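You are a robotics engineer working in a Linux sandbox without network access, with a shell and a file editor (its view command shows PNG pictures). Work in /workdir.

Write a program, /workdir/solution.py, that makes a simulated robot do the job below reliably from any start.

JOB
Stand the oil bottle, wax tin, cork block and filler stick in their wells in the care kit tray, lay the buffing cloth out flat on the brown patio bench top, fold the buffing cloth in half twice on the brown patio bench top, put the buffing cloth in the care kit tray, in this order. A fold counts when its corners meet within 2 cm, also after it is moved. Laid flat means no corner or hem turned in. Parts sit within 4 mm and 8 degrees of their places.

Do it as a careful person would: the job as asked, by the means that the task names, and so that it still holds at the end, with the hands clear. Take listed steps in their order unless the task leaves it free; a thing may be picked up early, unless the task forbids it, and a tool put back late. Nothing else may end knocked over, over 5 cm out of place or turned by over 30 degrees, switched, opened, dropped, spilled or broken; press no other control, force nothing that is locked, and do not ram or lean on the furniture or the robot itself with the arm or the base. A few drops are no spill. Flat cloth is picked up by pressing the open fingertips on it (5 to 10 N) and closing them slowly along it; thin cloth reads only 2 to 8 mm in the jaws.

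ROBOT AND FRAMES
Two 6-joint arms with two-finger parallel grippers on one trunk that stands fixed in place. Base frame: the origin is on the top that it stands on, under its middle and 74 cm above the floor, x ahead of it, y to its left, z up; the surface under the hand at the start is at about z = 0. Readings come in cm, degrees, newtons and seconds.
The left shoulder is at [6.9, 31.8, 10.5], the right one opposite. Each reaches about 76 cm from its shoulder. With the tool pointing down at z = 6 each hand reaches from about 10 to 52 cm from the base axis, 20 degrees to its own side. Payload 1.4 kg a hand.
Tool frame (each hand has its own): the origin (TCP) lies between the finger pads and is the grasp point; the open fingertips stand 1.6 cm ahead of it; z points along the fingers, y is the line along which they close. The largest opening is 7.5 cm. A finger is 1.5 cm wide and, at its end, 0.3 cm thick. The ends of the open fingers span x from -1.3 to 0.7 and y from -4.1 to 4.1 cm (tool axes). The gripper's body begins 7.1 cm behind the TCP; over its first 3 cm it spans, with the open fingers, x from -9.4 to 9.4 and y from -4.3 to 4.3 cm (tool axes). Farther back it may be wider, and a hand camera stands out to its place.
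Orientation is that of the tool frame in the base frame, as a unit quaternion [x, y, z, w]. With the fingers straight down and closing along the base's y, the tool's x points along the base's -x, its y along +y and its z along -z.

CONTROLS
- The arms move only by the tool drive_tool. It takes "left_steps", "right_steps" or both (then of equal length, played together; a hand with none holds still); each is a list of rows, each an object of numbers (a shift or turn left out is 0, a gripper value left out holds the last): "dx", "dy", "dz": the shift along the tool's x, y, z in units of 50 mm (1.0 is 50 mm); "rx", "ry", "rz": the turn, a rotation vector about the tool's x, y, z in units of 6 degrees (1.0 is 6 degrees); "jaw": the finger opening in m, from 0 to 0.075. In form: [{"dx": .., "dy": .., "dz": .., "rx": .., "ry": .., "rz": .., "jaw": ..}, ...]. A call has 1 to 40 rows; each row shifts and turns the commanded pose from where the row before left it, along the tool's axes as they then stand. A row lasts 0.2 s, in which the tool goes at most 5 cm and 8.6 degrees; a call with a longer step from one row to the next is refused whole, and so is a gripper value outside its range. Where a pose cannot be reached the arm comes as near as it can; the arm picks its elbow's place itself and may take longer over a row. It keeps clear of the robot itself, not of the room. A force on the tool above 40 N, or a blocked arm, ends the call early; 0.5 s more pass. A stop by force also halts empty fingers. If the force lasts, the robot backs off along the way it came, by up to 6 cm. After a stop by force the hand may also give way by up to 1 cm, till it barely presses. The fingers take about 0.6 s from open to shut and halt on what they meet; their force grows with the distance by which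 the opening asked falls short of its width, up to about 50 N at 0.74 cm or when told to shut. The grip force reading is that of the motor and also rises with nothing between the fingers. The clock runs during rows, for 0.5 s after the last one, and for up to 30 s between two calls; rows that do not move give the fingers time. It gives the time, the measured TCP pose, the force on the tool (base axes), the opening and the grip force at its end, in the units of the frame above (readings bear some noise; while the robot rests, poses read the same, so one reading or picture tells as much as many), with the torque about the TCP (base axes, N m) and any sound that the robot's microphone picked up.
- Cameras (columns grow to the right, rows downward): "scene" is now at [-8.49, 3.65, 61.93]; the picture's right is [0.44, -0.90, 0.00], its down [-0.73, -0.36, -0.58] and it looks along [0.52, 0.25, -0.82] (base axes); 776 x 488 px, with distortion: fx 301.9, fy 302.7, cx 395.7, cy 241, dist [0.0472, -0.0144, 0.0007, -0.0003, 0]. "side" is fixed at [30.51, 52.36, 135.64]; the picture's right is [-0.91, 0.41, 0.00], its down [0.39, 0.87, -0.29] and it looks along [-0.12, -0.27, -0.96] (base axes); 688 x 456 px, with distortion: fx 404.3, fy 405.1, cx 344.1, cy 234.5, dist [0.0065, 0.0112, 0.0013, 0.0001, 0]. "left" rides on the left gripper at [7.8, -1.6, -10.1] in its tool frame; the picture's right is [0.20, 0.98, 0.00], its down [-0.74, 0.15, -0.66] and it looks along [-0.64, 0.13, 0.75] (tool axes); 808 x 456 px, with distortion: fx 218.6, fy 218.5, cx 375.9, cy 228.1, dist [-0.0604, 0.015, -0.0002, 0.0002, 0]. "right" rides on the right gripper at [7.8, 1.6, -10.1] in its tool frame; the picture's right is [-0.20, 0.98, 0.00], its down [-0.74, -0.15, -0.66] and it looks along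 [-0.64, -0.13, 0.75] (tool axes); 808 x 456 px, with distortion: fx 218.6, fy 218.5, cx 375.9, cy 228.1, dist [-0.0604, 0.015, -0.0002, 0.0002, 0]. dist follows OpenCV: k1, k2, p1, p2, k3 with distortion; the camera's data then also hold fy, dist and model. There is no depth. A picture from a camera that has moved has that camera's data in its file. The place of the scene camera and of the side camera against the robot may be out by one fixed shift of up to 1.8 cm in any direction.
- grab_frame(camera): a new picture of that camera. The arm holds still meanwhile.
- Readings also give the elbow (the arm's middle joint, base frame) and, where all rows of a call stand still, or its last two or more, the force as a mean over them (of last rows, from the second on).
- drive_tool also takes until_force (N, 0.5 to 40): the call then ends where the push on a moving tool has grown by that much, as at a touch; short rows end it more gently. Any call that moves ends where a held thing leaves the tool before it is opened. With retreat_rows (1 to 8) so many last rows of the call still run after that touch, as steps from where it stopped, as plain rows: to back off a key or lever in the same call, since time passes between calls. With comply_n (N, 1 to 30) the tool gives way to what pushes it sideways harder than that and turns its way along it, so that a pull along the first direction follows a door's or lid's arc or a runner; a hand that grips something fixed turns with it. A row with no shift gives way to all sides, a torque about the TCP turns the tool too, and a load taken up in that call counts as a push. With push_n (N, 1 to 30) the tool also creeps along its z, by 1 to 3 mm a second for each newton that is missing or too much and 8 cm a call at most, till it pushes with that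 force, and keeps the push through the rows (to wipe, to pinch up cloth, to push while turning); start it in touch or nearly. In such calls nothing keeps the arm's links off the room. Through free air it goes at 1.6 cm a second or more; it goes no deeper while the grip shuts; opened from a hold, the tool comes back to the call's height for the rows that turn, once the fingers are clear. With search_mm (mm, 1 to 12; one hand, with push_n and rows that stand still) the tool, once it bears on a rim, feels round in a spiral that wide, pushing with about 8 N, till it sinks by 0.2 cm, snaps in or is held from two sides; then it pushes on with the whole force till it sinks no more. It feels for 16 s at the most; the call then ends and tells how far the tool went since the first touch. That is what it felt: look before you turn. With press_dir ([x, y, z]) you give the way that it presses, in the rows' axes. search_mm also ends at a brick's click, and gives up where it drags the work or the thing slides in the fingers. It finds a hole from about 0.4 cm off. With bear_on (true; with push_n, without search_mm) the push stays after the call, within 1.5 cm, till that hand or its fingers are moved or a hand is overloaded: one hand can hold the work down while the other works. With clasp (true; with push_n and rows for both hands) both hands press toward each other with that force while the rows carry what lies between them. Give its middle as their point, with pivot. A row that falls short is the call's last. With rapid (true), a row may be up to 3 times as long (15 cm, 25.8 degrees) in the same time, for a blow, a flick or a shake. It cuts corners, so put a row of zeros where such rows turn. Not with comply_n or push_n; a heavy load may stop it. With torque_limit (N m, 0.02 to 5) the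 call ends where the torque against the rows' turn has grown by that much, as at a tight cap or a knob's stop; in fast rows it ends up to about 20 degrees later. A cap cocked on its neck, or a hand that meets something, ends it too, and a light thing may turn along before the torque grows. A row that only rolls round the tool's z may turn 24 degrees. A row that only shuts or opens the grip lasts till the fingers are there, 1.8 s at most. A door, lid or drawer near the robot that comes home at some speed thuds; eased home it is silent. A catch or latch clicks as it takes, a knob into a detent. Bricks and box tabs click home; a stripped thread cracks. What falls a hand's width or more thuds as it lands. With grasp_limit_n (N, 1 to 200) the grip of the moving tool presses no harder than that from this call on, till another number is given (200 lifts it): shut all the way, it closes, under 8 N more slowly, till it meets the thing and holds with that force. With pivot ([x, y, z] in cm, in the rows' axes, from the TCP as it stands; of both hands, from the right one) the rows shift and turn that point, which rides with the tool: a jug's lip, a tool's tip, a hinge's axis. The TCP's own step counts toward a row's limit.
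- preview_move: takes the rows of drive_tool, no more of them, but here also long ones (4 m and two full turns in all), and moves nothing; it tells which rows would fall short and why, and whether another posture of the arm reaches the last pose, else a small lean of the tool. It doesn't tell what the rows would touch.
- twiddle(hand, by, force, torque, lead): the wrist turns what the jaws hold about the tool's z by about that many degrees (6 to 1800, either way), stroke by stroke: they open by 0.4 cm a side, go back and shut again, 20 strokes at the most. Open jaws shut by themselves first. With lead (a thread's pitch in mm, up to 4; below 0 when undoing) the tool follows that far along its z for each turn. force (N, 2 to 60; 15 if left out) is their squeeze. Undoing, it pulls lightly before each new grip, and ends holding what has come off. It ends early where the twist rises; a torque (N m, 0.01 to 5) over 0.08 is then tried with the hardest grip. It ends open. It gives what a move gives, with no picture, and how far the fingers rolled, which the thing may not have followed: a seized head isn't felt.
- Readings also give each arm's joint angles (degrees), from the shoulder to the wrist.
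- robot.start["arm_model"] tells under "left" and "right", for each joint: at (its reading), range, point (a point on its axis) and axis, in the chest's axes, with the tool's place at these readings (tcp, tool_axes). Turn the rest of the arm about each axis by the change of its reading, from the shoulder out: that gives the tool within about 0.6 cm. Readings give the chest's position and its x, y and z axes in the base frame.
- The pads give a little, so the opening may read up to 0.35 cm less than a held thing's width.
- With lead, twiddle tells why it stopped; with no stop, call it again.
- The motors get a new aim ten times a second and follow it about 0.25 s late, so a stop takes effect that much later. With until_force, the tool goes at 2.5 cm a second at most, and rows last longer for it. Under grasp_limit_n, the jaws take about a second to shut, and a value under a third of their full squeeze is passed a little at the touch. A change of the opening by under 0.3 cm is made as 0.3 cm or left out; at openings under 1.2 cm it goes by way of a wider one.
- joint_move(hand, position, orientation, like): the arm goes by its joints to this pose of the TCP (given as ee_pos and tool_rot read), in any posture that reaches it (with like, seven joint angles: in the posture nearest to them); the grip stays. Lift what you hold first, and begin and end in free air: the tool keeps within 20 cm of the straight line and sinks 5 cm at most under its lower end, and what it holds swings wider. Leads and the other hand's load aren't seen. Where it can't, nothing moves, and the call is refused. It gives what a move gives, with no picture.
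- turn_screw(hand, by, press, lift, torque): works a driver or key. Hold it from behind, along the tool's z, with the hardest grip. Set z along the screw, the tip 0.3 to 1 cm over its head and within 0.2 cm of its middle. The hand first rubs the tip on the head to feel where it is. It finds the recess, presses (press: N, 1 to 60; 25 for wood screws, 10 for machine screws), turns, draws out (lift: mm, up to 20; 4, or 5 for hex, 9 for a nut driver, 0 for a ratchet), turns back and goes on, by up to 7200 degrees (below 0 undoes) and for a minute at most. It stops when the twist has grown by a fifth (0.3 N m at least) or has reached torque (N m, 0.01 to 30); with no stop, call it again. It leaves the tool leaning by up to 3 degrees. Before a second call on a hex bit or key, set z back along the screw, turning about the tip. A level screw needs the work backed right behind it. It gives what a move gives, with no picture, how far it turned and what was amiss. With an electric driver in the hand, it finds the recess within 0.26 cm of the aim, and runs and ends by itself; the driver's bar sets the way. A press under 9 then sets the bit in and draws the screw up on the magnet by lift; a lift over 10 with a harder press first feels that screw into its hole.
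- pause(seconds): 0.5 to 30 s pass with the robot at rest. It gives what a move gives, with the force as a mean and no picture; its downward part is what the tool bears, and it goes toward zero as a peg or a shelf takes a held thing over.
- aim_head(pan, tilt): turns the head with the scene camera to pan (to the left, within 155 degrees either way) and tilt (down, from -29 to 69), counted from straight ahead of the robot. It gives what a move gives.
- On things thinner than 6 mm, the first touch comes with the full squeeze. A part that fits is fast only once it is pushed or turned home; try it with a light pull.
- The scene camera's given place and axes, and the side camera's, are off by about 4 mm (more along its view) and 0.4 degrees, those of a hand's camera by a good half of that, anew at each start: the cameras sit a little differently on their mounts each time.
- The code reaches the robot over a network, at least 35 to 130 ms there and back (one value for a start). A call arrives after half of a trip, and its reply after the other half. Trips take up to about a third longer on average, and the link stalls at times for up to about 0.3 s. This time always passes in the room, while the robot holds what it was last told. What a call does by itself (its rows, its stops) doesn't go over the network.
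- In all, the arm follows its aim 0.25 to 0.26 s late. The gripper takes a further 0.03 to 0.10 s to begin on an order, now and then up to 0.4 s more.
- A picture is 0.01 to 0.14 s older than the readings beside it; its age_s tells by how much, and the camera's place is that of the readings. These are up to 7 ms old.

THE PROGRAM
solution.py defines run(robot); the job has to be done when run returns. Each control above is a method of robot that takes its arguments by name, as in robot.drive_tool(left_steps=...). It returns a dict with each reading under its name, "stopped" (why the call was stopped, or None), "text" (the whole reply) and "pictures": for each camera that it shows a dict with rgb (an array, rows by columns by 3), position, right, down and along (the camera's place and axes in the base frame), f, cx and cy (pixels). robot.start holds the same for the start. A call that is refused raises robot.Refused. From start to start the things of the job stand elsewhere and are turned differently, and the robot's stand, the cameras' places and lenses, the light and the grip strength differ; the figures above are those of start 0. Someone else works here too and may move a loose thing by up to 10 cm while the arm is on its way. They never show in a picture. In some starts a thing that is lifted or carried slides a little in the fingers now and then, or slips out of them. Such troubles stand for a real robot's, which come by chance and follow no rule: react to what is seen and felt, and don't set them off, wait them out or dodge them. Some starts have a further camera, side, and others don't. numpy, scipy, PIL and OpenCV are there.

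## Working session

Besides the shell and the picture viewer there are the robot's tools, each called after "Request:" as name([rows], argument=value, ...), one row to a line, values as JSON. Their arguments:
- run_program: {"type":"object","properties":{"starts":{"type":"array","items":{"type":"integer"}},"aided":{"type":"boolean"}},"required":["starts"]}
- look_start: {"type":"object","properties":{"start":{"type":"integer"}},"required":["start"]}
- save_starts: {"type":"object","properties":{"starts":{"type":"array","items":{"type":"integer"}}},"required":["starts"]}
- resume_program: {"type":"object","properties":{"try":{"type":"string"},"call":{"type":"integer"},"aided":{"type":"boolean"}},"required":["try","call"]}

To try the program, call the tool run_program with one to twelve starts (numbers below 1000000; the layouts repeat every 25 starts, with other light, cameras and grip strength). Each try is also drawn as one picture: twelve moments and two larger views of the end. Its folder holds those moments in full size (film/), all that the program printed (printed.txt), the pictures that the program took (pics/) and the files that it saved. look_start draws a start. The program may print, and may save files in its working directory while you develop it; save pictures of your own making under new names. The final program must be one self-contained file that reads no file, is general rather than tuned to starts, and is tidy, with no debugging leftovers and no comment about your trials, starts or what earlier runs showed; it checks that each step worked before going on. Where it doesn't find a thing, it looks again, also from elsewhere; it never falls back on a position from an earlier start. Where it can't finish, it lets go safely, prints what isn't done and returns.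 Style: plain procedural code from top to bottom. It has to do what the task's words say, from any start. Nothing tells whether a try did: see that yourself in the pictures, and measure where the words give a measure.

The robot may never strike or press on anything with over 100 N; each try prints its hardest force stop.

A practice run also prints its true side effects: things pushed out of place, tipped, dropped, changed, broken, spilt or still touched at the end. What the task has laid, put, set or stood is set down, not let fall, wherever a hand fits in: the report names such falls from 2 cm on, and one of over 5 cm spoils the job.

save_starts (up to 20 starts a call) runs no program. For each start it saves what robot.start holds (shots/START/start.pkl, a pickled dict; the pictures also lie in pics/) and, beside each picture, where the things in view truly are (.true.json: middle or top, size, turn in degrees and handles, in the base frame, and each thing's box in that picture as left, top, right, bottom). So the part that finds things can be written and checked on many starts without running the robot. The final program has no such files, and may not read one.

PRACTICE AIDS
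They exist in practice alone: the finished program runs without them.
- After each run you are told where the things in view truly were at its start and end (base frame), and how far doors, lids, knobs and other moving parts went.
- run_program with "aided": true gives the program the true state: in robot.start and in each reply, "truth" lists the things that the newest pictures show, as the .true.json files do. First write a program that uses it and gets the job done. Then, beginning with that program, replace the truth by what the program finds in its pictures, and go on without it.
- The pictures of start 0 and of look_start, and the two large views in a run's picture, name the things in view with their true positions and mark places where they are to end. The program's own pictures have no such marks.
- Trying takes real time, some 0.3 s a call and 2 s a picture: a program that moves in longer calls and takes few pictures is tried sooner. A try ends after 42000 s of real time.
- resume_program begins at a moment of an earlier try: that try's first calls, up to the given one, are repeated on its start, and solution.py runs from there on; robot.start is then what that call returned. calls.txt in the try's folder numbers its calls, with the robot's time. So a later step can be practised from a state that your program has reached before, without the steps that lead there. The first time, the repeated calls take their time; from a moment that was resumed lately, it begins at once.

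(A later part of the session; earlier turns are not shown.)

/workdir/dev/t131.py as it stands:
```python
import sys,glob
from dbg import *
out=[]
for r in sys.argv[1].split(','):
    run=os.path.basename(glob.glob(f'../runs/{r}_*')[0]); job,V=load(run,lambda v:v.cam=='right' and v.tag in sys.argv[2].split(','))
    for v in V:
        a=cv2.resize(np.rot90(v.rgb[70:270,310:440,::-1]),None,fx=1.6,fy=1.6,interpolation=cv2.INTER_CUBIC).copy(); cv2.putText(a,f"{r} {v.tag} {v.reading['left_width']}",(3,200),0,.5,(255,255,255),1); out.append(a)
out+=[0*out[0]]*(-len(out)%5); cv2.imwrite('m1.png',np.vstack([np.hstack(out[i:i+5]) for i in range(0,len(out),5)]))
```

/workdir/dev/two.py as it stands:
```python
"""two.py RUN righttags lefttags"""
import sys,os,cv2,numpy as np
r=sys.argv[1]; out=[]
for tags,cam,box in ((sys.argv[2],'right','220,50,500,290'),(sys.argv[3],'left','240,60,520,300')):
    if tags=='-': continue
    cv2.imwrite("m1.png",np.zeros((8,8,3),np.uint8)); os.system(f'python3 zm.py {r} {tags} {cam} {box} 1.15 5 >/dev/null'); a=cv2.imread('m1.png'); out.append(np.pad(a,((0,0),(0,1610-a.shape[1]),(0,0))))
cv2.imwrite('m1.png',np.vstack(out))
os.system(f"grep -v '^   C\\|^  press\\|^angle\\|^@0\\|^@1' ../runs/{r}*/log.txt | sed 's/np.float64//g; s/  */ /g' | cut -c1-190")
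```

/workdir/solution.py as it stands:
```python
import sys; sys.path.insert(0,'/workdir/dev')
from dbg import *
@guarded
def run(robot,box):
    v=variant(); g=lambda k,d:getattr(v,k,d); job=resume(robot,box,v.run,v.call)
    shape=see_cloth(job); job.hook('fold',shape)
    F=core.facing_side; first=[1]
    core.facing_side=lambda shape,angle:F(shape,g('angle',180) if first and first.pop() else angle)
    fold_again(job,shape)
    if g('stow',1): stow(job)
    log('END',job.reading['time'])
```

```bash
cd /workdir/dev; cat src/74_flatten.py src/76_fold.py; cat dbg.py x_all.py
```

```text
# --------------------------------------------------------------------------- laying the cloth out


def left_lane(job):
    """The y along which the left hand works beside the tray."""
    return min(place_points(job.tray, box_corners((-16.5, 16.5), (-12.8, 12.8), (0,)))[:, 1].min() - 6, -3.0)


def hem_place(job, hand, outward, apart):
    """Where a hand ends up that lays the cloth outward, as far as the left arm reaches, or inward."""
    lane = left_lane(job)
    far = ARM_BASE["left"][0] + math.sqrt(56.5 ** 2 - min(45.0, ARM_BASE["left"][1] - lane) ** 2)
    return np.array([far if outward else 21.5, lane - apart * (hand == "right")])


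def round_base(hand, radius, angle, z):
    return at_height(ARM_BASE[hand][:2] + radius * direction(angle), z)


def draw_out(job, shape):
    """Lift the cloth by an outlying tip and draw it out along the bench; gives the way that its tail points."""
    options = []
    for tip, hand in itertools.product(shape.outline[sharp_corners(shape.outline, 150)], HANDS):
        yaw = bearing(hand, tip) + wrap(heading(tip - shape.middle) - bearing(hand, tip), 180)
        cost, pose = pinch_near(job, hand, shape, tip, yaw, 1.6, {skew: abs(skew) / 30 for skew in range(-75, 76, 25)})
        options.append((cost - norm(tip - shape.middle) + 4 * (hand == "left"), hand, pose))
    _, hand, pose = min(options, key=lambda option: option[0], default=(0, None, None))
    if not pose:
        raise Trouble("the cloth is out of reach")
    take(job, shape, {hand: pose}, aim=False)
    head = np.array((20, -22) if hand == "left" else (24, -36))
    way, landing = head - (53, left_lane(job) - 1), landing_pose(job, hand, head, bearing(hand, head))
    start, finish = bearing(hand, pose[0]), lay_start(landing, way, 47)
    carry(job, {hand: [at_height(tip_of(pose), 20), round_base(hand, 29, start, 55)]}, {hand: attitude(start, 20)}, 3.5)
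    arc = [easy_pose(job, hand, round_base(hand, 28, angle, 56), pitch=60) for angle in np.linspace(start, bearing(hand, finish), 4)[1:]]
    follow(job, joint_paths(job, {hand: arc}))
    carry(job, {hand: [finish]}, {hand: landing[1]})
    note(job, job.robot.pause(seconds=2))
    draw_down(job, {hand: landing}, way, 47)
    let_go(job, [hand])
    return -unit(way)


def skew_costs(job, hand, outward):
    """The drawback of each turn of the jaws against the hem: askew they hold badly, and one that the arm
    can't keep till the end twists the corner."""
    skews = np.arange(-105 if hand == "left" else -45, 106, 15)
    kept = np.array([skew for skew in skews if pinch_pose(job, hand, hem_place(job, hand, outward, 31), skew, 1.5)] + [360])
    return {skew: 1.2 * abs(math.sin(math.radians(2 * skew))) + abs(skew) / 150 + np.abs(kept - skew).min() / 14 for skew in skews}


def plan_lay(job, shape, ends, skews):
    """How the left and the right hand take the cloth at two points of its outline and which way they lay it, or None."""
    yaw = wrap(heading(ends[0] - ends[1]) - 90)
    outward = (shape.middle - ends[0]) @ direction(yaw) < 0
    if abs(yaw) > 120:
        return None
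    costs, poses = zip(*(pinch_near(job, hand, shape, end, yaw, 1.2, skews[hand, outward]) for hand, end in zip(HANDS, ends)))
    if not all(poses) or any(arm_gap(job, {hand: must_reach(job, hand, raised(job, hand, pose, height))
                                           for hand, pose in zip(HANDS, poses)}) < 3 for height in (0, 13)):
        return None
    return SimpleNamespace(cost=sum(costs) + (not outward), spots=dict(zip(HANDS, poses)), yaw=yaw, outward=outward, ends=ends)


def choose_hold(job, shape, trail):
    """The plan to lift the cloth by a corner that has trailed, and as much of a hem beside it as lies open; or None."""
    edge, holds, best = shape.outline, [], (-math.inf, None)
    corners = sharp_corners(edge, 135)
    skews = {key: skew_costs(job, *key) for key in itertools.product(HANDS, (True, False))}
    for first, way in itertools.product(corners, (1, -1)):
        lag = (edge[corners] @ trail).max() - edge[first] @ trail
        for end, bow, at_corner in stretches(edge, corners, first, way):
            length = norm(end - edge[first])
            merit = min(length, CLOTH_SIDE) - 1.2 * max(0, lag - 2) - 2.5 * max(0, bow - 0.9 - 0.04 * length) + 5 * (at_corner and length > 31)
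            holds += [(merit + 4 * (length < 31), (edge[first], end)), (merit, (end, edge[first]))]
    for merit, ends in sorted(holds, key=lambda hold: -hold[0]):
        plan = plan_lay(job, shape, ends, skews) if merit - 6 > max(best[0], -5) else None
        if plan and merit - plan.cost > best[0]:
            best = merit - plan.cost, plan
    job.trace("hold", round(best[0], 1))
    return best[1]


def hands_apart(job):
    return norm(tip_of(tool(job, "left")) - tip_of(tool(job, "right")))


def stretch(job):
    """Draw the right hand away till the taut cloth holds it back; gives the distance between the hands."""
    tip, apart = tip_of(tool(job, "right")), hands_apart(job)
    for extra in np.arange(1.5, 1.25 * CLOTH_SIDE - apart, 1.5):
        carry(job, {"right": [tip - (0, extra, 0)]})
        if apart + extra - hands_apart(job) > 1.3:
            break
    return hands_apart(job)


def lay_out(job, shape, plan):
    """Lift the cloth with both hands, stretch it and draw it down on the bench; gives the way that its tail points."""
    def landings(apart):
        return {hand: landing_pose(job, hand, hem_place(job, hand, plan.outward, apart), yaw_of(plan.spots[hand]) - plan.yaw) for hand in HANDS}

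    take(job, shape, plan.spots)
    start, height, swing, profile = (24, 33, 11, SWOOP) if plan.outward else (job.edge + 1.5, 36.5, 0, DRAG)
    way = np.array([hem_place(job, "left", plan.outward, 0)[0] - start, 0])
    spots, routes = landings(max(hands_apart(job) - 1, 17)), {}
    carry(job, {hand: [at_height(tip_of(tool(job, hand)), 13)] for hand in HANDS})
    for hand in HANDS:
        first, last = tip_of(tool(job, hand)), lay_start(spots[hand], way, height, swing)
        routes[hand] = [at_height((first + last) / 2, 27), last]
    carry(job, routes, {hand: spots[hand][1] for hand in HANDS})
    spots = landings(stretch(job) - 0.3)
    job.trace("apart", round(hands_apart(job), 1), [(round(wrap(yaw_of(plan.spots[h]) - plan.yaw)), round(yaw_of(spots[h]))) for h in HANDS])
    draw_down(job, spots, way, height, swing, profile)
    bear_down(job, spots, dict.fromkeys(HANDS, 3.0), (0.8, 0.3), (0.2, 0.5, 0.8, 1))
    # The inner fingers stay put while the outer ones spread the corners.
    spread = {hand: spots[hand][1][:2, 1] * np.clip(spots[hand][1][:2, 1] @ (2 * np.sign(way[0]), side), -2.4, 2.4)
              for hand, side in zip(HANDS, (1.2, -2.4))}
    stroke(job, spots, spread, dict.fromkeys(HANDS, np.linspace(1.3, PINCH_OPENING + 0.5, 5)))
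    return -unit(way)


def draw_diagonal(job, shape, quad, first):
    """Hold the cloth at both ends of a diagonal and draw these apart: right over a corner that is bent, else till it is square."""
    ends = dict(zip(HANDS, (first, first + 2)))
    ways = {hand: unit(quad.corners[end] - shape.middle) for hand, end in ends.items()}
    spots = {hand: landing_pose(job, hand, quad.corners[end] - 5.5 * ways[hand], bearing(hand, quad.corners[end])) for hand, end in ends.items()}
    bent = [hand for hand, end in ends.items() if quad.gaps[end] > BENT_GAP]
    hover(job, shape if first else None, spots, 1.3)
    for hand in bent:
        press(job, spots, {**dict.fromkeys(HANDS, 7.0), hand: 2.0})
        stroke(job, {hand: spots[hand]}, {hand: 5.8 * ways[hand]}, force=2.0, rise=2.5)
        glide(job, {hand: [above(pose, 2.5)] for hand, pose in spots.items()})
    if not bent:
        wanted = hands_apart(job) + 0.7 * abs(quad.shear) + 0.3
        press(job, spots, dict.fromkeys(HANDS, 2.5))
        for extra in np.arange(0.5, 3.6, 0.3):
            job.trace("  pull", round(extra, 1), round(hands_apart(job) - wanted, 2))
            if hands_apart(job) > wanted:
                break
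            follow(job, {hand: [must_reach(job, hand, nearest_pose(job, hand, tip_of(pose) + at_height(extra * ways[hand], 0.1), pose[1], job.q[hand]))]
                         for hand, pose in spots.items()}, forces=dict.fromkeys(HANDS, [2.5]))
        carry(job, {hand: [tip_of(tool(job, hand)) + 5 * UP] for hand in HANDS}, step=2)


def turn_round(job, shape, turn):
    """Turn the cloth where it lies by about a right angle, so that other corners come to the bench's edge."""
    touch = 9 * direction(90 - turn / 2)
    slide(job, shape.middle, np.array([37.0, -22.0]), turn, {"left": touch, "right": -touch}, 0, 5.0)


def spread_square(shape):
    """The quadrilateral of a cloth that is spread out and lies square to the robot, else None."""
    quad = four_sides(shape) if shape.cover > 0.93 else None
    fits = quad and 32 < quad.sides.min() and quad.sides.max() < 38 and abs(wrap(heading(quad.corners[0] - quad.corners[1]))) < 15
    return quad if fits else None


def lay_flat(job):
    """Lift and lay the cloth, each time by corners that trailed the time before, till it is seen to lie flat and square.

    A corner that is tucked under is made to trail over the bench's edge, which hooks it out.
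    """
    trail, smoothed, best, stalls = np.zeros(2), 0, 0.0, 0
    for _ in range(40):
        try:
            shape = see_cloth(job)
            job.hook("flat", shape)
            best, stalls = (shape.cover, 0) if shape.cover > best + 0.03 else (best, stalls + 1)
            quad = spread_square(shape)
            if quad:
                gap, worst, askew = quad.gaps.max(), quad.gaps.argmax(), quad.shear
                if gap < BENT_GAP and shape.cover > 0.99 and quad.sides.min() > 34 and abs(askew) < 0.45 + 0.15 * smoothed:
                    return shape
                if smoothed < (2 if gap > BENT_GAP else 5) and gap < TUCKED_GAP:
                    smoothed += 1
                    draw_diagonal(job, shape, quad, worst % 2 if gap > BENT_GAP else int(askew > 0))
                    continue
                if gap > BENT_GAP:
                    trail = np.array([-1.0, 0.0])
                    if worst in (1, 2):
                        job.trace("turn tuck")
                        turn_round(job, shape, -85 if worst == 1 else 85)
                        shape = see_cloth(job)
                        job.hook("turned", shape)
            elif stalls >= 3 and 0.42 < shape.cover and best < 0.93:
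                trail, best = np.zeros(2), 0.0
                job.trace("turn round")
                turn_round(job, shape, -80)
                continue
            smoothed, plan = 0, choose_hold(job, shape, trail) if shape.middle[1] < 25 else None
            if plan:
                job.trace("lay", np.array(plan.ends).round().tolist(), round(plan.yaw), plan.outward)
            trail = lay_out(job, shape, plan) if plan else draw_out(job, shape)
            job.failed_spots = []
        except Trouble as trouble:
            job.trace("TROUBLE", trouble)
            put_cloth_down(job)
    raise Trouble("the cloth doesn't come to lie flat")
# --------------------------------------------------------------------------- the first fold


def facing_side(shape, angle):
    """The middle of a four-sided shape's side that faces most nearly a heading, that of the side opposite, and
    the heading which the first one faces."""
    corners = four_sides(shape).corners
    middles = (corners + np.roll(corners, -1, 0)) / 2
    side = np.argmax([unit(middles[k] - middles[k - 2]) @ direction(angle) for k in range(4)])
    return middles[side], middles[side - 2], heading(middles[side] - middles[side - 2])


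def centre_on(job, shape, spots, line, opening):
    """Hover over poses on a line across the cloth; gives them shifted to where it reaches equally far on both sides."""
    hover(job, shape, spots, opening)
    centred = {}
    for hand, (position, axes) in spots.items():
        left, right = cloth_reach(job, hand, line)
        across = at_height(direction(line + 90), 0)
        shift = (tip_of(tool(job, hand)) - tip_of(spots[hand])) @ across + (left - right) / 2
        job.trace("  centre", hand, round(left, 1), round(right, 1), round(shift, 1))
        centred[hand] = position + across * shift * (abs(shift) < 1.2 and abs(left + right - CLOTH_SIDE) < 2), axes
    job.hook("centred")
    return centred


def check_halves(job, line):
    """The cloth has to slope down from the fingers equally far on both sides of a line."""
    note(job, job.robot.pause(seconds=0.5))
    reach = np.array([cloth_reach(job, hand, line) for hand in HANDS])
    job.trace("  tent", reach.round(1).tolist())
    job.hook("tent")
    if np.abs(reach[:, 0] - reach[:, 1]).max() > 1.9:
        raise Trouble("the cloth isn't held by its middle")


def drape(job, spots, line):
    """Lift the cloth by the line between two pinches till its halves hang together beyond the bench's edge, and draw it in."""
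    first, apart = tip_of(spots["left"])[:2], norm((tip_of(spots["left"]) - tip_of(spots["right"]))[:2])
    edge, lane = job.edge, left_lane(job)

    def move(stops):
        routes = {hand: [] for hand in HANDS}
        for (point, z, share), hand in itertools.product(stops, HANDS):
            angle = line + share * (-89 - line)
            tip = at_height(point + (hand == "right") * (apart + 0.3 + 0.7 * share) * direction(angle), z)
            axes = rot(at_height(30 * share * direction(angle), 0)) @ rot_z(angle - line) @ spots[hand][1]
            routes[hand].append(nearest_pose(job, hand, tip, axes, job.q[hand]))
        follow(job, joint_paths(job, routes, 2))

    if not all(holds_cloth(job, hand) for hand in HANDS):
        raise Trouble("the fingers don't get hold of the cloth's middle")
    move([(first, 7, 0)])
    check_halves(job, line)
    move([(first + way * ((46, lane) - first), z, share) for way, z, share in ((0, 11, 0.2), (0.1, 15, 0.5), (0.3, 19, 0.8), (1, 20, 1))])
    move([((edge + 1.5, lane), 20, 1)])
    note(job, job.robot.pause(seconds=1))
    job.hook("hang")
    move([((x, lane), z, 1) for x, z in ((edge + 1.5, 11), (edge - 4, 10), (edge - 21, 9), (29, 4.5))])
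    set_jaws(job, dict.fromkeys(HANDS, [PINCH_OPENING]))
    carry(job, {hand: [tip_of(tool(job, hand)) + (0, side, 5), tip_of(tool(job, hand)) + (3, 4 * side, 9)]
                for hand, side in zip(HANDS, (1, -1))}, step=2)


def see_fold(job, length, excess=2.2, gap=2.5):
    """Look at the folded cloth, which has to be a rectangle of that length, without layers that stand out."""
    shape = see_cloth(job)
    job.hook("fold", shape)
    quad = four_sides(shape)
    off = np.sort(quad.sides) - (FOLDED_SIDE, FOLDED_SIDE, length, length)
    if off.min() < -3 or off.max() > excess or quad.gaps.max() > gap:
        raise Trouble("the fold has come out askew")
    return shape


def fold_once(job, shape):
    """Fold the flat cloth by the middles of its side hems; the fold ends up towards the robot."""
    for _ in range(4):
        left, right, angle = facing_side(shape, 90)
        line = angle - 180
        spots = {"left": pinch_pose(job, "left", left + 1.6 * direction(line), line),
                 "right": pinch_pose(job, "right", right - 1.6 * direction(line), angle)}
        if all(spots.values()):
            break
        way = np.array([job.edge - 24, left_lane(job) - 15]) - shape.middle
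        slide(job, shape.middle, shape.middle + way + unit(way), -wrap(angle, 90),
              {hand: 9 * unit(way) + side * 9 * direction(angle) for hand, side in zip(HANDS, (1, -1))}, 0, 4.0)
        shape = see_cloth(job)
        job.hook("moved", shape)
    else:
        raise Trouble("the cloth is out of reach")
    spots = centre_on(job, shape, spots, line, RIDGE_OPENING)
    # Bearing down draws the far-stretched left arm back a little.
    spots["left"] = nudge(spots["left"], (0.45, 0, 0, 0, 0, 0))
    pinch(job, spots)
    drape(job, spots, line)
    return see_fold(job, CLOTH_SIDE + 0.7)


def slide(job, start, goal, turn, touches, opening, force):
    """Press fingertips on the cloth at these offsets from a point, and slide that to a goal with a turn.

    The hands draw apart a little on the way, which keeps the cloth taut.
    """
    def pose(hand, yaw, pitch, share, z=0.1):
        point = start + share * (goal - start) + rot_z(share * turn)[:2, :2] @ touches[hand] * (1 + 0.12 * share ** 0.7)
        axes = attitude(yaw + (share - 0.5) * turn)
        return nearest_pose(job, hand, at_height(point, z), rot(-pitch * rot_z(bearing(hand, point))[:, 1]) @ axes)

    def options(hand):
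        for offset, pitch in itertools.product(range(-60, 61, 30), (0, 20)):
            yaw = bearing(hand, tip_of(pose(hand, 0, 0, 0.5))) + offset
            poses = [pose(hand, yaw, pitch, share) for share in (0, 0.5, 1)]
            twist = max(abs(wrap(yaw_of(p) - yaw - share * turn)) for p, share in zip(poses, (-0.5, 0, 0.5)))
            merit = min(3, clearance(job, hand, poses, opening + 1).min()) - twist / 8 - pitch / 60 - abs(offset) / 600
            yield SimpleNamespace(hand=hand, merit=merit, stance=(hand, yaw, pitch), joints=[must_reach(job, hand, p) for p in poses])

    def merit(choice):
        return sum(option.merit for option in choice) + min(
            4, *(arm_gap(job, {**job.q, **{option.hand: option.joints[k] for option in choice}}) for k in range(3)))

    stances = {option.hand: option.stance for option in max(itertools.product(*map(options, touches)), key=merit)}
    shares = eased(max(3, norm(goal - start) + 0.22 * abs(turn)) / 1.5 + 1)
    travel(job, {hand: pose(*stance, 0, 3.5) for hand, stance in stances.items()}, dict.fromkeys(stances, opening))
    press(job, {hand: pose(*stance, 0) for hand, stance in stances.items()}, dict.fromkeys(stances, force))
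    follow(job, {hand: [must_reach(job, hand, pose(*stance, share)) for share in shares] for hand, stance in stances.items()},
           forces=dict.fromkeys(stances, [force] * len(shares)))
    carry(job, {hand: [tip_of(tool(job, hand)) + 6 * UP] for hand in stances}, step=2)
"""dev helpers: truth, logging"""
import os,sys,pickle,time,core
from core import *
np.set_printoptions(precision=2,suppress=True,linewidth=200)
def start_no(): return int(os.getcwd().split('start')[-1])
LOGF=None
def log(*a,**k):
    global LOGF
    if LOGF is None: LOGF=open('log.txt','w')
    print(*a,file=LOGF,flush=True,**k)
class Spy:
    """wraps robot: remembers truth, keeps pictures"""
    def __init__(s,robot): s.r=robot; s.start=robot.start; s.Refused=robot.Refused; s.truth={t['name']:t for t in robot.start.get('truth') or []}; s.n=0; s.pics=[]; s.calls=0; s.t0=time.time(); s.cmd={h:read_pose(robot.start,h) for h in HANDS}; s.moves=[]
    def __getattr__(s,name):
        f=getattr(s.r,name)
        def g(**kw):
            r=f(**kw); s.calls+=1
            if name=='drive_tool':
                for h in HANDS:
                    if h+'_steps' not in kw: continue
                    Q=[]
                    for w in kw[h+'_steps']:
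                        s.cmd[h]=compose(s.cmd[h],(5*np.array([w.get(k,0) for k in('dx','dy','dz')]),rot(6*np.array([w.get(k,0) for k in('rx','ry','rz')])))); Q.append(inverse(h,s.cmd[h]))
                    if r['stopped']: s.cmd[h]=read_pose(r,h)
                    s.moves.append((h,Q,inverse(h,read_pose(r,h)),r['stopped'],s.calls))
            if name=='grab_frame':
                s.n+=1; s.truth.update({t['name']:t for t in r.get('truth') or []}); s.seen=[t['name'] for t in r.get('truth') or []]
            elif r.get('stopped'): log('STOPPED',name,r['stopped'][:170])
            elif name=='drive_tool' and 'out of reach' in r['text']: log('SHORT',[l for l in r['text'].splitlines() if 'out of reach' in l],[np.round(r[h+'_ee_pos']).tolist() for h in HANDS],[np.round(r[h+'_joint angles']).tolist() for h in HANDS])
            return r
        return g
_look=core.look
def look(job,camera,tag=''):
    v=_look(job,camera); v.cam=camera; v.tag=tag; v.truth=dict(job.robot.truth); v.reading={k:x for k,x in job.reading.items() if k not in('pictures','text','truth','arm_model')}; v.arms={h:job.q[h].copy() for h in HANDS}
    w=SimpleNamespace(**vars(v)); os.makedirs('v',exist_ok=True); w.file=f'v/{len(job.robot.pics):03d}.png'; cv2.imwrite(w.file,v.rgb,[cv2.IMWRITE_PNG_COMPRESSION,1]); w.rgb=None; w.hidden=np.packbits(v.hidden); w.call=job.robot.calls
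    job.robot.pics.append(w); return v
core.look=look
def dump(job):
    job.trace=job.hook=None
    pickle.dump((SimpleNamespace(**{k:v for k,v in vars(job).items() if k!='robot'}),job.robot.pics),open('views.pkl','wb'))
def load(run,keep=None):
    job,V=pickle.load(open(f'/workdir/runs/{run}/views.pkl','rb')); V=[v for v in V if not keep or keep(v)]; job.trace=print
    for v in V:
        v.rgb=cv2.imread(f'/workdir/runs/{run}/{v.file}') if hasattr(v,'file') else cv2.imdecode(v.png,1); v.hidden=np.unpackbits(v.hidden)[:v.rgb[:,:,0].size].reshape(v.rgb.shape[:2])>0
    return job,V
def keep(job,name): pickle.dump(SimpleNamespace(**{k:v for k,v in vars(job).items() if k not in('robot','reading','trace','hook')}),open(f'job_{name}.pkl','wb')); log('KEEP',name,'calls',job.robot.calls,'t',job.reading['time'])
def restore(robot,run,name):
    job=pickle.load(open(f'/workdir/runs/{run}/job_{name}.pkl','rb')); job.robot=robot; job.trace=log; job.failed_spots=[]; job.hook=lambda name:cloth(job,'h '+name); note(job,robot.start); job.load=getattr(job,'load',dict.fromkeys(HANDS,np.zeros((0,3)))); return job
def miss(job,hand,pose):
    p,R=tool(job,hand); return p-pose[0],rotvec(R@pose[1].T)
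def cloth(job,tag,cam='scene'):
    look(job,cam,tag); return truth_log(job,tag)
def truth_log(job,tag):
    t=job.robot.truth['buffing cloth']; C=np.array(t['own_corners'])
    log('CLOTH',tag,'' if 'buffing cloth' in job.robot.seen else 'STALE',C.tolist(),t['lies_open'],'t',job.reading['time'],'calls',job.robot.calls)
    return C
def tag(job,name): job.robot.pics[-1].tag=name
def spread(C): return round(max(norm(a[:2]-b[:2]) for a in C for b in C),1)
def wrap_fn(name,after=None,before=None):
    f=getattr(core,name)
    def g(*a,**k):
        if before: before(*a,**k)
        r=f(*a,**k)
        if after: after(r,*a,**k)
        return r
    setattr(core,name,g); globals()[name]=g
def _take(job,shape,spots,**k):
    [v for v in job.robot.pics if v.cam=='scene'][-1].spots=spots
wrap_fn('take',before=_take)
def _pinched(r,job,spots,*a,**k):
    for h,p in spots.items(): log('  pinch',h,tip_of(p)[:2].round(1),'yaw',round(heading(p[1][:,1])-90),'tilt',round(math.degrees(math.acos(-p[1][2,2]))),'off',(tip_of(tool(job,h))-tip_of(p)).round(1),'w',width(job,h))
wrap_fn('pinch',_pinched)
def _pressed(r,job,spots,force,*a,**k):
    log('  press',force,*[((tip_of(tool(job,h))-tip_of(p)).round(1),job.reading[h+'_force']) for h,p in spots.items()])
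wrap_fn('press',_pressed)
def true_parts(job,seated=True):
    for part in PARTS:
        job.places[part.name]=compose(job.tray,(at_height(part.seat,.6),np.eye(3)))

def parts_from_truth(job):
    for part in PARTS:
        for n,t in job.robot.truth.items():
            if n.endswith(part.name): job.places[part.name]=(at_height(t['centre'],t['foot_top_z'][0]),rot_z(t['yaw']+90))
def state(job,name):
    shape=see_cloth(job); t=job.robot.truth['buffing cloth']['lies_open']; tag(job,f'{name} {t} {shape.cover:.2f}'); C=truth_log(job,name)
    if shape.cover>.7 or name[0]!='s':
        q=four_sides(shape); log('  quad',q.corners.round(1).tolist(),'sides',q.sides.round(1),'gaps',q.gaps.round(1)); shape.quad=q
    if name[0]!='s':
        D=np.linalg.norm(C[:,None]-C,axis=-1); log('  pairs',np.sort(D[np.triu_indices(4,1)]).round(1))
    return shape,t
def guarded(f):
    def run(robot):
        import traceback
        box=[]
        try: f(Spy(robot),box)
        except Exception as e: log('FAILED',traceback.format_exc()[-900:])
        finally:
            if box: dump(box[0])
    return run
def end_job(robot,run):
    job=pickle.load(open(f'/workdir/runs/{run}/views.pkl','rb'))[0]; job.robot=robot; job.trace=log; note(job,robot.start); return job
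def corners(job): return np.array(job.robot.truth['buffing cloth']['own_corners'])
def closeup(job,hand,point,tag,yaw=None,z=7):
    yaw=bearing(hand,point) if yaw is None else yaw
    p=at_height(np.array(point[:2])-3*direction(yaw),z)
    travel(job,{hand:nearest_pose(job,hand,p,attitude(yaw,10),job.q[hand])},{hand:7.5}); note(job,job.robot.pause(seconds=.5)); look(job,hand,tag); return truth_log(job,tag)
def dist(job,tag,cam='scene'):
    C=cloth(job,tag,cam); log('  d01 d12 d23 d30 d02 d13',[float(round(norm(C[i]-C[j]),1)) for i,j in ((0,1),(1,2),(2,3),(3,0),(0,2),(1,3))]); return C
def take_at(job,pts,yaws=None):
    spots={h:pinch_pose(job,h,np.array(p[:2]),(yaws or {}).get(h,0)) for h,p in pts.items()}
    travel(job,{h:above(p,4) for h,p in spots.items()},dict.fromkeys(spots,4)); pinch(job,spots); return spots
def rapid(job,hands,offsets):
    rows={}
    for h in hands:
        base=job.command[h]; poses=[base]+[(base[0]+np.array(o[:3],float),rot(np.array(o[3:6] if len(o)>3 else (0,0,0),float))@base[1]) for o in offsets]
        rows[h]=[row_between(a,b) for a,b in zip(poses,poses[1:])]; job.command[h]=poses[-1]
    drive(job,rows,rapid=True)
def jshake(job,hands,dqs):
    rows={}
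    for h in hands:
        q=inverse(h,job.command[h]); poses=[job.command[h]]+[forward(h,q+np.array(d,float)) for d in dqs]
        rows[h]=[row_between(a,b) for a,b in zip(poses,poses[1:])]; job.command[h]=poses[-1]
    t=job.reading['time']; drive(job,rows,rapid=True); log('  shake took',round(job.reading['time']-t,1),len(dqs),[l for l in job.reading['text'].split('\n') if 'reach' in l or 'stop' in l])
def variant():
    import fcntl
    with open('/workdir/dev/queue.txt','r+') as f:
        fcntl.flock(f,fcntl.LOCK_EX); L=f.read().splitlines(); f.seek(0); f.truncate(); f.write('\n'.join(L[1:]))
    log('VARIANT',L[0]); return SimpleNamespace(**eval('dict(%s)'%L[0]))
def flat108(robot,box):
    job=restore(robot,'042_start108','parts'); box.append(job)
    travel(job,{h:above(rest_pose(job,h),1) for h in HANDS})
    return job,state(job,'s5')[0]
def pairs(job,tag,cam='scene',P=((0,1),(3,2))):
    look(job,cam,tag); C=corners(job); log('PAIRS',tag,*[(C[j]-C[i]).round(1) for i,j in P],'z',C[:,2],'tips',*[tip_of(tool(job,h)).round(1) for h in HANDS],'w',[width(job,h) for h in HANDS],'' if 'buffing cloth' in job.robot.seen else 'STALE'); return C
def move_tips(job,routes,axes,step=2.5): carry(job,routes,axes,step)
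def half108(robot,box,run='052_start108'):
    job=end_job(robot,run); box.append(job); job.hook=lambda n:None
    job.command={h:read_pose(robot.start,h) for h in HANDS}
    for k in range(2): travel(job,{h:above(rest_pose(job,h),1-k) for h in HANDS})
    return job,state(job,'f1')[0]
LIMIT=[1200]
def hooks(job):
    job.trace=log; count=itertools.count()
    def hook(name,shape=None):
        if name in('open','in','deep','shut','lshut','arc','swept','end'):
            if name=='open': tag(job,name); C=corners(job); o=np.argsort(-C[:,0]); job.order=[*sorted(o[:2],key=lambda k:C[k,2]),*sorted(o[2:],key=lambda k:-C[k,2])]
            else:
                if name in('lshut','arc','swept'): look(job,'left',name)
                look(job,'right',name)
            C=corners(job)[job.order]; t=tip_of(tool(job,'right'))
            return log('#',name.ljust(6),'B',C[0],'rel',*(C[1:]-C[0]).round(1),'MAX %.1f'%max(norm(a-b) for a in C for b in C),'| held-tip',*(C[2:]-t).round(1),'z %.1f'%t[2],'w',[width(job,h) for h in HANDS],'' if 'buffing cloth' in job.robot.seen else 'STALE')
        if name in('sshut','sin'): look(job,'left',name)
        if shape is None: look(job,'scene')
        t=job.robot.truth['buffing cloth']; C=np.array(t['own_corners']); D=np.sort(np.linalg.norm(C[:,None]-C,axis=-1)[np.triu_indices(4,1)]).round(1); k=next(count)
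        s=f"@{k} {name} call {job.robot.calls} t {job.reading['time']:.0f} open {t['lies_open']}"+('' if 'buffing cloth' in job.robot.seen else ' STALE')
        if shape is not None:
            s+=f' cover {shape.cover:.2f}'
            if name!='flat' or shape.cover>.8: q=four_sides(shape); s+=f' sides {q.sides.round(1)} gaps {q.gaps.round(1)}'+(f' shear {q.shear:.1f}' if shape.cover>.8 else '')
            pickle.dump(SimpleNamespace(**{k:v for k,v in vars(job).items() if k not in('robot','reading','trace','hook')}),open(f'job_{job.robot.calls}.pkl','wb'))
        if name!='flat': s+=f' pairs {D} w {[width(job,h) for h in HANDS]}'
        if name=='flat' and job.reading['time']>LIMIT[0]: log(s); raise KeyError('time')
        log(s); log('   C',C.tolist()); [v for v in job.robot.pics if v.cam=='scene'][-1].tag=f"{name}{k} {t['lies_open']}"
    job.hook=hook
def resume(robot,box,run,call):
    job=pickle.load(open(f'/workdir/runs/{run}/job_{call}.pkl','rb')); job.robot=robot; job.aim=getattr(job,'aim',dict.fromkeys(HANDS,np.zeros(3))); job.on_cloth=True; job.berth=1.2; job.edge=getattr(job,'edge',job.tray[0][0]+29.5); note(job,robot.start); box.append(job); hooks(job); return job
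import sys; sys.path.insert(0,'/workdir/dev')
from dbg import *
from x_fix import *
@guarded
def run(robot,box):
    B=core.begin
    def begin(r): job=B(r); box.append(job); hooks(job); return job
    core.begin=begin; core.print=log
    S=core.stand_in_well
    def stand(job,part): S(job,part); log('DONE',part.name,job.reading['time'],robot.calls)
    core.stand_in_well=stand
    patch()
    core.run(robot); log('END',box[0].reading['time'],robot.calls)
```

```bash
cd /workdir/dev; python3 lg.py 187 | cut -c1-260; cat three.py lg.py t135.py | head -80
```

```text
== 187_start130
VARIANT run='125_start130',call=7,angle=115
@0 fold call 1 t 678 open 0.52 cover 0.54 sides [36.2 18.1 36.3 17.9] gaps [0.3 0.3 0.7 0.5] pairs [0.4 0.7 34.7 35. 35.3 35.6] w [0.0, 0.0]
@1 fold call 9 t 704 open 0.51 cover 0.53 sides [36. 17.8 36.4 17.8] gaps [0.2 0.2 0.5 0.5] pairs [0.4 0.6 34.7 35. 35.2 35.5] w [0.0, 0.0]
 edge 6 edge 10 edge 11 edge 9 corner left [3.83 0.03]
 arch [-1.24 -0.59 0.32] 0.57
# open B [56.5 -28.8 0.3] rel [-0.7 0.4 0.1] [-34.1 2. -0.1] [-33.9 2.1 -0.2] MAX 34.2 | held-tip [-3.7 1.2 -2.5] [-3.5 1.3 -2.6] z 2.7 w [4.39, 4.51]
# in B [56.5 -28.8 0.3] rel [-0.7 0.4 0.1] [-34.2 2.1 0.3] [-33.9 2.3 0.1] MAX 34.3 | held-tip [-2.1 -2. -2.1] [-1.8 -1.8 -2.3] z 2.7 w [4.42, 4.51]
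# deep B [56.5 -28.8 0.3] rel [-0.7 0.4 0.1] [-35.2 2.4 0.5] [-34.5 2.3 0.4] MAX 35.3 | held-tip [-2.9 -2.4 -1.9] [-2.2 -2.5 -2.] z 2.7 w [4.72, 4.53]
 edge 8 edge 1 edge 13 edge 1 corner right [0.95 0.]
 overhang 2.94
# shut B [56.4 -28.8 0.3] rel [-0.6 0.4 0.1] [-34.9 2.7 2.4] [-33.7 2.5 1.6] MAX 35.1 | held-tip [-2.4 -1.5 1.2] [-1.2 -1.7 0.4] z 1.5 w [4.72, 0.26]
 edge 13 edge 6 edge 13 edge 6 corner left [-1.21 0.8]
STOPPED drive_tool stopped in row 3 (left hand): the held thing left the tool; the commanded pose is now the measured one
# lshut B [55.8 -27.7 0.2] rel [-0.7 0.4 0.1] [-34.1 1.4 2.8] [-32.9 1.2 1.9] MAX 34.2 | held-tip [-2.4 -1.5 1.3] [-1.2 -1.7 0.4] z 1.7 w [0.4, 0.26]
SHORT ["right hand out of reach, approached as far as the arm can: row 4 (row 4: the arm would meet the robot's body; short by 0.5 cm and 1.0 degrees)"] [[24.0, -11.0, 6.0], [
FAILED in run
 try: f(Spy(robot),box)
 ~^^^^^^^^^^^^^^^^
 File "solution.py", line 9, in run
 fold_again(job,shape)
 ~~~~~~~~~~^^^^^^^^^^^
 File "/workdir/dev/core.py", line 2305, in fold_again
 turn_over(job, strip, overhang)
 ~~~~~~~~~^^^^^^^^^^^^^^^^^^^^^^
 File "/workdir/dev/core.py", line 2279, in turn_over
 move([(0.02, 4.5, 0.05)])
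 ~~~~^^^^^^^^^^^^^^^^^^^^^
 File "/workdir/dev/core.py", line 2274, in move
 follow(job, joint_paths(job, routes, 2))
 ~~~~~~^^^^^^^^^^^^^^^^^^^^^^^^^^^^^^^^^^
 File "/workdir/dev/core.py", line 688, in follow
 send(job, commands, jaws, **options)
 ~~~~^^^^^^^^^^^^^^^^^^^^^^^^^^^^^^^^
 File "/workdir/dev/core.py", line 655, in send
 raise Trouble(problem)
core.Trouble: right hand out of reach, approached as far as the arm can: row 4 (row 4: the arm would meet the robot's body; short by 0.5 cm and 1.0 degrees)

"""three.py RUN closetags righttags lefttags"""
import sys,os,cv2,numpy as np
os.system(f'python3 t131.py {sys.argv[1]} {sys.argv[2]}'); a=cv2.imread('m1.png'); os.system(f'python3 two.py {sys.argv[1]} {sys.argv[3]} {sys.argv[4]}'); b=cv2.imread('m1.png')
cv2.imwrite('m1.png',np.vstack([a,b[:,:1600]]))
"""lg.py RUNPREFIX [from-regex]: compact log"""
import sys,glob,re
for f in sorted(glob.glob(f'/workdir/runs/{sys.argv[1]}*/log.txt')):
    on=len(sys.argv)<3; print('==',f.split('/')[-2])
    for l in open(f):
        on=on or re.search(sys.argv[2],l)
        if on and not re.match(r'   C|  press|  pinch|  pull|aim|tray|hold|apart',l): print(re.sub(r'\[ ','[',re.sub(r' +',' ',l.rstrip())).replace('np.float64','').replace(' ]',']')[:175])
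import sys,glob
from dbg import *
out=[]; cols=int(sys.argv[3]) if len(sys.argv)>3 else 3
for r in sys.argv[1].split(','):
    run=os.path.basename(glob.glob(f'../runs/{r}*')[0]); job,V=load(run,lambda v:v.cam=='right' and v.tag in sys.argv[2].split(','))
    for v in V:
        a=cv2.resize(np.rot90(v.rgb[110:250,320:390,::-1]),(1560//cols,780//cols),interpolation=cv2.INTER_CUBIC).copy(); a=(255*(a/255)**.6).astype(np.uint8); cv2.putText(a,f"{r} {v.tag} {v.reading['left_width']}",(3,780//cols-6),0,.5,(255,255,255),1); out.append(a)
out+=[0*out[0]]*(-len(out)%cols); cv2.imwrite('m1.png',np.vstack([np.hstack(out[i:i+cols]) for i in range(0,len(out),cols)]))
```

```bash
cd /workdir/dev; python3 three.py 187 open,in,deep,shut arc lshut >/dev/null; cat x_n6.py
```

```text
import sys; sys.path.insert(0,'/workdir/dev')
from dbg import *
from x_f1 import turn
from x_n2 import face,wrist_pose,find_corner,strip_frame,reporter,save
from x_n5 import lower_tip,opening_in
def trials(job,shape,g0,rep):
    job.berth=-5
    angle,X,n,E=strip_frame(shape); line=angle-180; dip=24; op=4.5; R2=np.c_[at_height(X,0),at_height(n,0),UP]; c=E['right'][0]; near=np.argsort(corners(job)[:,0])[:2]; near=near[np.argsort(corners(job)[near,2])]
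    for k,T in enumerate(g0('T',[{}])):
        g=lambda key,d:T.get(key,g0(key,d)); a=g('a',4.6); opA=g('opA',6.6); F=g('FA',12.); log('TRIAL',k,T)
        def arch_at(c): return {"left":tip_pose(at_height(c+a*X+g('d',2.8)*n,0),attitude(line,g('pA',38)))}
        def low(inset,z,opening=op,back=0):
            want=hem+at_height(inset*n-back*X,z); A=B=face(angle,dip,skew=2)
            for _ in range(2): p=nearest_pose(job,'right',want+(opening/2+.3)*B[:,1],A,job.q['right']); B=p[1]
            return p
        def see(tag):
            view=look(job,'right',tag); log('   ',tag,((lower_tip(job)-hem)@R2).round(2),'B,T',*((corners(job)[near]-at_height(c,0))@R2).round(1),'w',width(job,'left'),width(job,'right'),job.reading['right_force']); return view
        hem=at_height(c+(a-.4)*X,0)
        if not k:
            travel(job,{'right':low(-4.,4),'left':above(arch_at(c)['left'],3)},{'right':op,'left':opA}); note(job,job.robot.pause(seconds=.5))
            core.aim_by_cloth(job,'right',shape); tag(job,'side')
        set_jaws(job,{'left':[opA]}); c=find_corner(job,'left',c,(-n,-X)); arch=arch_at(c)
        come_to(job,{'right':low(-3,1.)}); glide(job,{'right':[low(-2.4,-.8)]},.6)
        press(job,arch,{'left':F}); see('pressed')
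        for gA in g('gA',(.7,1.2,1.7)):
            set_jaws(job,{'left':[opA-abs(gA)]},grasp_limit_n=200)
            if gA>0: view=see('open'); new,size=opening_in(view,lower_tip(job),X,n,at_height(c+a*X,0)); log('      opening',((new-hem)@R2).round(2),round(size,2))
        if size>.35 and g('enter',1):
            hem=new+g('e',-.2)*R2[:,0]; z=g('z',0.); s=g('s',.4)
            for inset in (-1.4,-.8,-.3): come_to(job,{'right':low(inset,z,back=s*inset)})
            see('mouth')
            for inset in g('ins',(.5,1.5)): glide(job,{'right':[low(inset,z+.1*inset,back=s*inset)]},.4); see('in')
            glide(job,{'right':[low(inset,1.2,back=s*inset)]},.5); see('up')
            glide(job,{'right':[low(inset,.3,back=s*inset),low(-2.5,.5)]},.8)
        set_jaws(job,{'left':[opA-1,opA,opA+.3]}); see('spread')
        follow(job,{'left':[must_reach(job,'left',above(arch['left'],z)) for z in (.1,.1,.1,.1,.5,1.2,2.2,3.,3,3)]},forces={'left':np.r_[.7,.45,.2,[0]*7]*F}); see('free')
@guarded
def run(robot,box):
    v=variant(); g=lambda k,d:getattr(v,k,d); job=resume(robot,box,v.run,v.call)
    shape=see_cloth(job); job.hook('fold',shape); shape=turn(job,shape,g('to',90),(g('cx',41.5),g('cy',-19.)))
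    trials(job,shape,g,None)Traceback (most recent call last):
  File "/workdir/dev/zm.py", line 9, in <module>
    mont(ims,int(sys.argv[6]),1,'/workdir/dev/m1.png',lab)
    ~~~~^^^^^^^^^^^^^^^^^^^^^^^^^^^^^^^^^^^^^^^^^^^^^^^^^^
  File "/workdir/dev/mont.py", line 5, in mont
    h=max(i.shape[0] for i in ims); w=max(i.shape[1] for i in ims)
ValueError: max() iterable argument is empty
```

View /workdir/dev/m1.png

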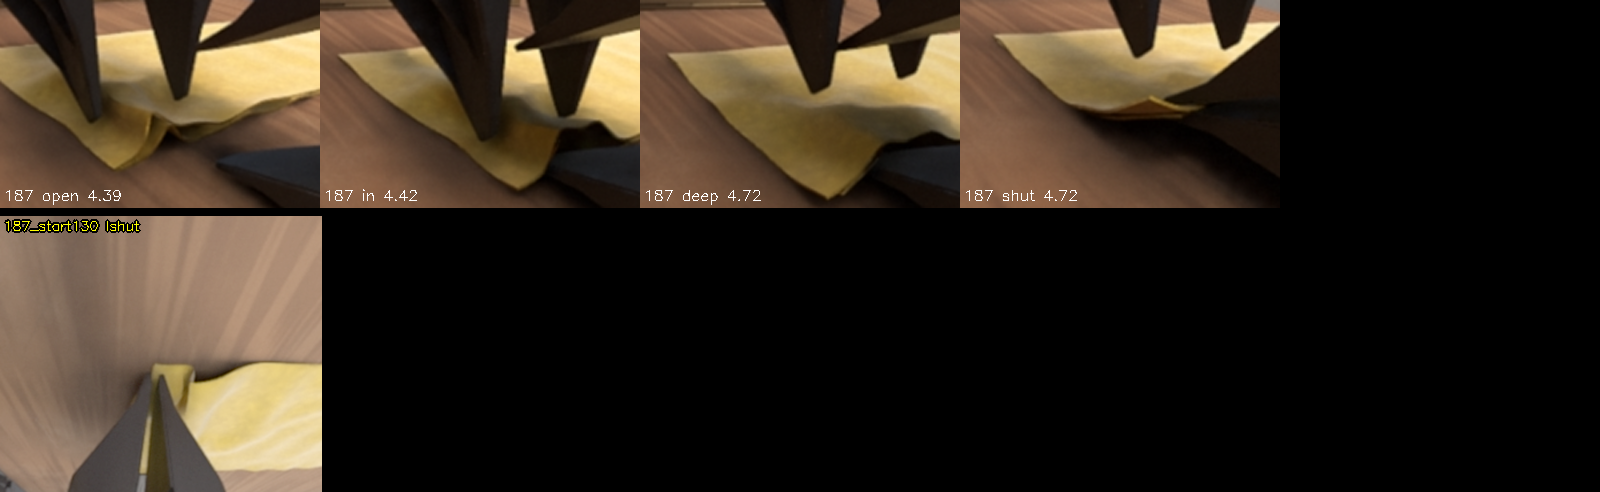

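```bash
cd /workdir/dev; cat t136.py; cat fake.py; cat ed.py; cat build.py
```

```text
from dbg import *
job,V=load('187_start130',lambda v:v.cam=='right' and v.tag=='lshut'); job.q=V[0].arms; w=job.q['right'][3:].copy(); t0=tip_of(tool(job,'right')); print(t0,job.q['right'],job.errors['right'][6:9])
for dx in (0,1.5):
  for way,z,t in ((0,1.6,0),(.02,4.5,.05),(.02,4.5,.15),(.06,4.5,.05),(.04,9.2,.25),(.04,9.2,.35),(.15,11.5,.45),(.4,11.3,.62)):
    p=wrist_pose(job,'right',at_height(t0[:2]+(dx+way*27,0),z),w+t*(np.array([-4,45+48*(1-t),-116])-w)); q=must_reach(job,'right',p); f=forward('right',q)
    cam=place_points(f,job.mount['right'][0]); wr=place_points(f,-TOOL_OFFSET); m=wrist_motor(q,f)
    print(dx,way,z,t,q.round(),clearance(job,'right',[p],0).round(1),'cam',cam.round(1),'wrist',wr.round(1),'motor',m.round(1),'x',p[1][:,0].round(2))
"""kinematic stand-in for the robot"""
from dbg import *
class Fake:
    def __init__(s,job):
        s.cmd={h:forward(h,job.q[h]) for h in HANDS}; s.q={h:job.q[h].copy() for h in HANDS}; s.w={h:4. for h in HANDS}; s.t=0; s.calls=0; s.rows=[]; s.pics=[SimpleNamespace(cam='scene')]; s.job=job; s.worst={}
        job.command=dict(s.cmd); job.robot=s; note(job,s.read())
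    def read(s):
        r={'text':'','time':s.t,'stopped':None,'head pan, tilt':np.zeros(2)}
        for h,side in zip(HANDS,(-1,1)):
            q=s.q[h]; r[h+'_joint angles']=[side*q[0],q[1],0,q[2]+90,q[3]+90,90-side*q[4],-side*q[5]]; r[h+'_width']=s.w[h]; r[h+'_force']=[0,0,0]
            r[h+'_ee_pos']=forward(h,q)[0]; r[h+'_tool_rot']=Rotation.from_matrix(forward(h,q)[1]).as_quat()
        return r
    def pause(s,seconds): s.t+=seconds; return s.read()
    def drive_tool(s,left_steps=None,right_steps=None,**k):
        n=len(left_steps or right_steps); s.calls+=1; s.t+=.5+.2*n; rows=[]
        for i in range(n):
            for h,st in zip(HANDS,(left_steps,right_steps)):
                if st:
                    w=st[i]; s.cmd[h]=compose(s.cmd[h],(5*np.array([w.get(k,0) for k in('dx','dy','dz')]),rot(6*np.array([w.get(k,0) for k in('rx','ry','rz')]))))
                    if 'jaw' in w: s.w[h]=max(.24,100*w['jaw'])
            for h in HANDS:
                c=inverse(h,s.cmd[h])
                if c is None: print('BEYOND',h,s.cmd[h][0])
                else: s.q[h]=c-np.clip(c-s.q[h],-FRICTION_LAG,FRICTION_LAG)
            q=s.q; P={h:true_pose(s.job,h,q[h]) for h in HANDS}
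            rows.append(np.r_[tip_of(P['left']),tip_of(P['right']),arm_gap(s.job,q),[clearance(s.job,h,[P[h]],s.w[h])[0] for h in HANDS],[math.degrees(math.acos(min(1,-P[h][1][2,2]))) for h in HANDS]])
        s.rows.append(np.array(rows)); return s.read()
def shape_of(poly,cell=.2):
    ground=grid_points((-25,75),(-75,100),cell,.2); mask=np.zeros(ground.shape[:2],np.uint8)
    cv2.fillPoly(mask,[np.round((np.array(poly)-ground[0,0,:2])/cell).astype(np.int32)[:,::-1]],1)
    contour=cv2.findContours(mask,cv2.RETR_EXTERNAL,cv2.CHAIN_APPROX_NONE)[0][0]; points=ground[mask>0][:,:2]
    return SimpleNamespace(outline=ground[contour[:,0,1],contour[:,0,0],:2],points=points,middle=points.mean(0),cover=len(points)*(cell/35)**2,cell=cell,origin=ground[0,0,:2],level=.2,depth=cv2.distanceTransform(mask,cv2.DIST_L2,5)*cell)
def fake_job(run='033_start3'):
    job=pickle.load(open(f'/workdir/runs/{run}/job_parts.pkl','rb')); job.failed_spots=[]; job.trace=print; job.hook=lambda *a:None; Fake(job); return job
core.stretch=lambda job:hands_apart(job)
core.aim_by_cloth=lambda *a:None; core.cloth_reach=lambda *a:[17.5,17.5]
import dbg; dbg.log=print
"""edit helpers"""
def sub(f,a,b):
    f='/workdir/dev/src/'+f if '/' not in f else f
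    s=open(f).read(); assert s.count(a)>=1,(f,a); open(f,'w').write(s.replace(a,b))
def span(f,a,b,new):
    """replace from the start of a up to the start of b (None: the end)"""
    f='/workdir/dev/src/'+f if '/' not in f else f
    s=open(f).read(); i=s.index(a); j=s.index(b,i+1) if b else len(s); open(f,'w').write(s[:i]+new+s[j:])
import glob,sys
src='\n\n'.join(open(f).read().rstrip('\n')+'\n' for f in sorted(glob.glob('/workdir/dev/src/*.py')))
open('/workdir/dev/core.py','w').write(src)
if 'final' in sys.argv: open('/workdir/solution.py','w').write(src)
```

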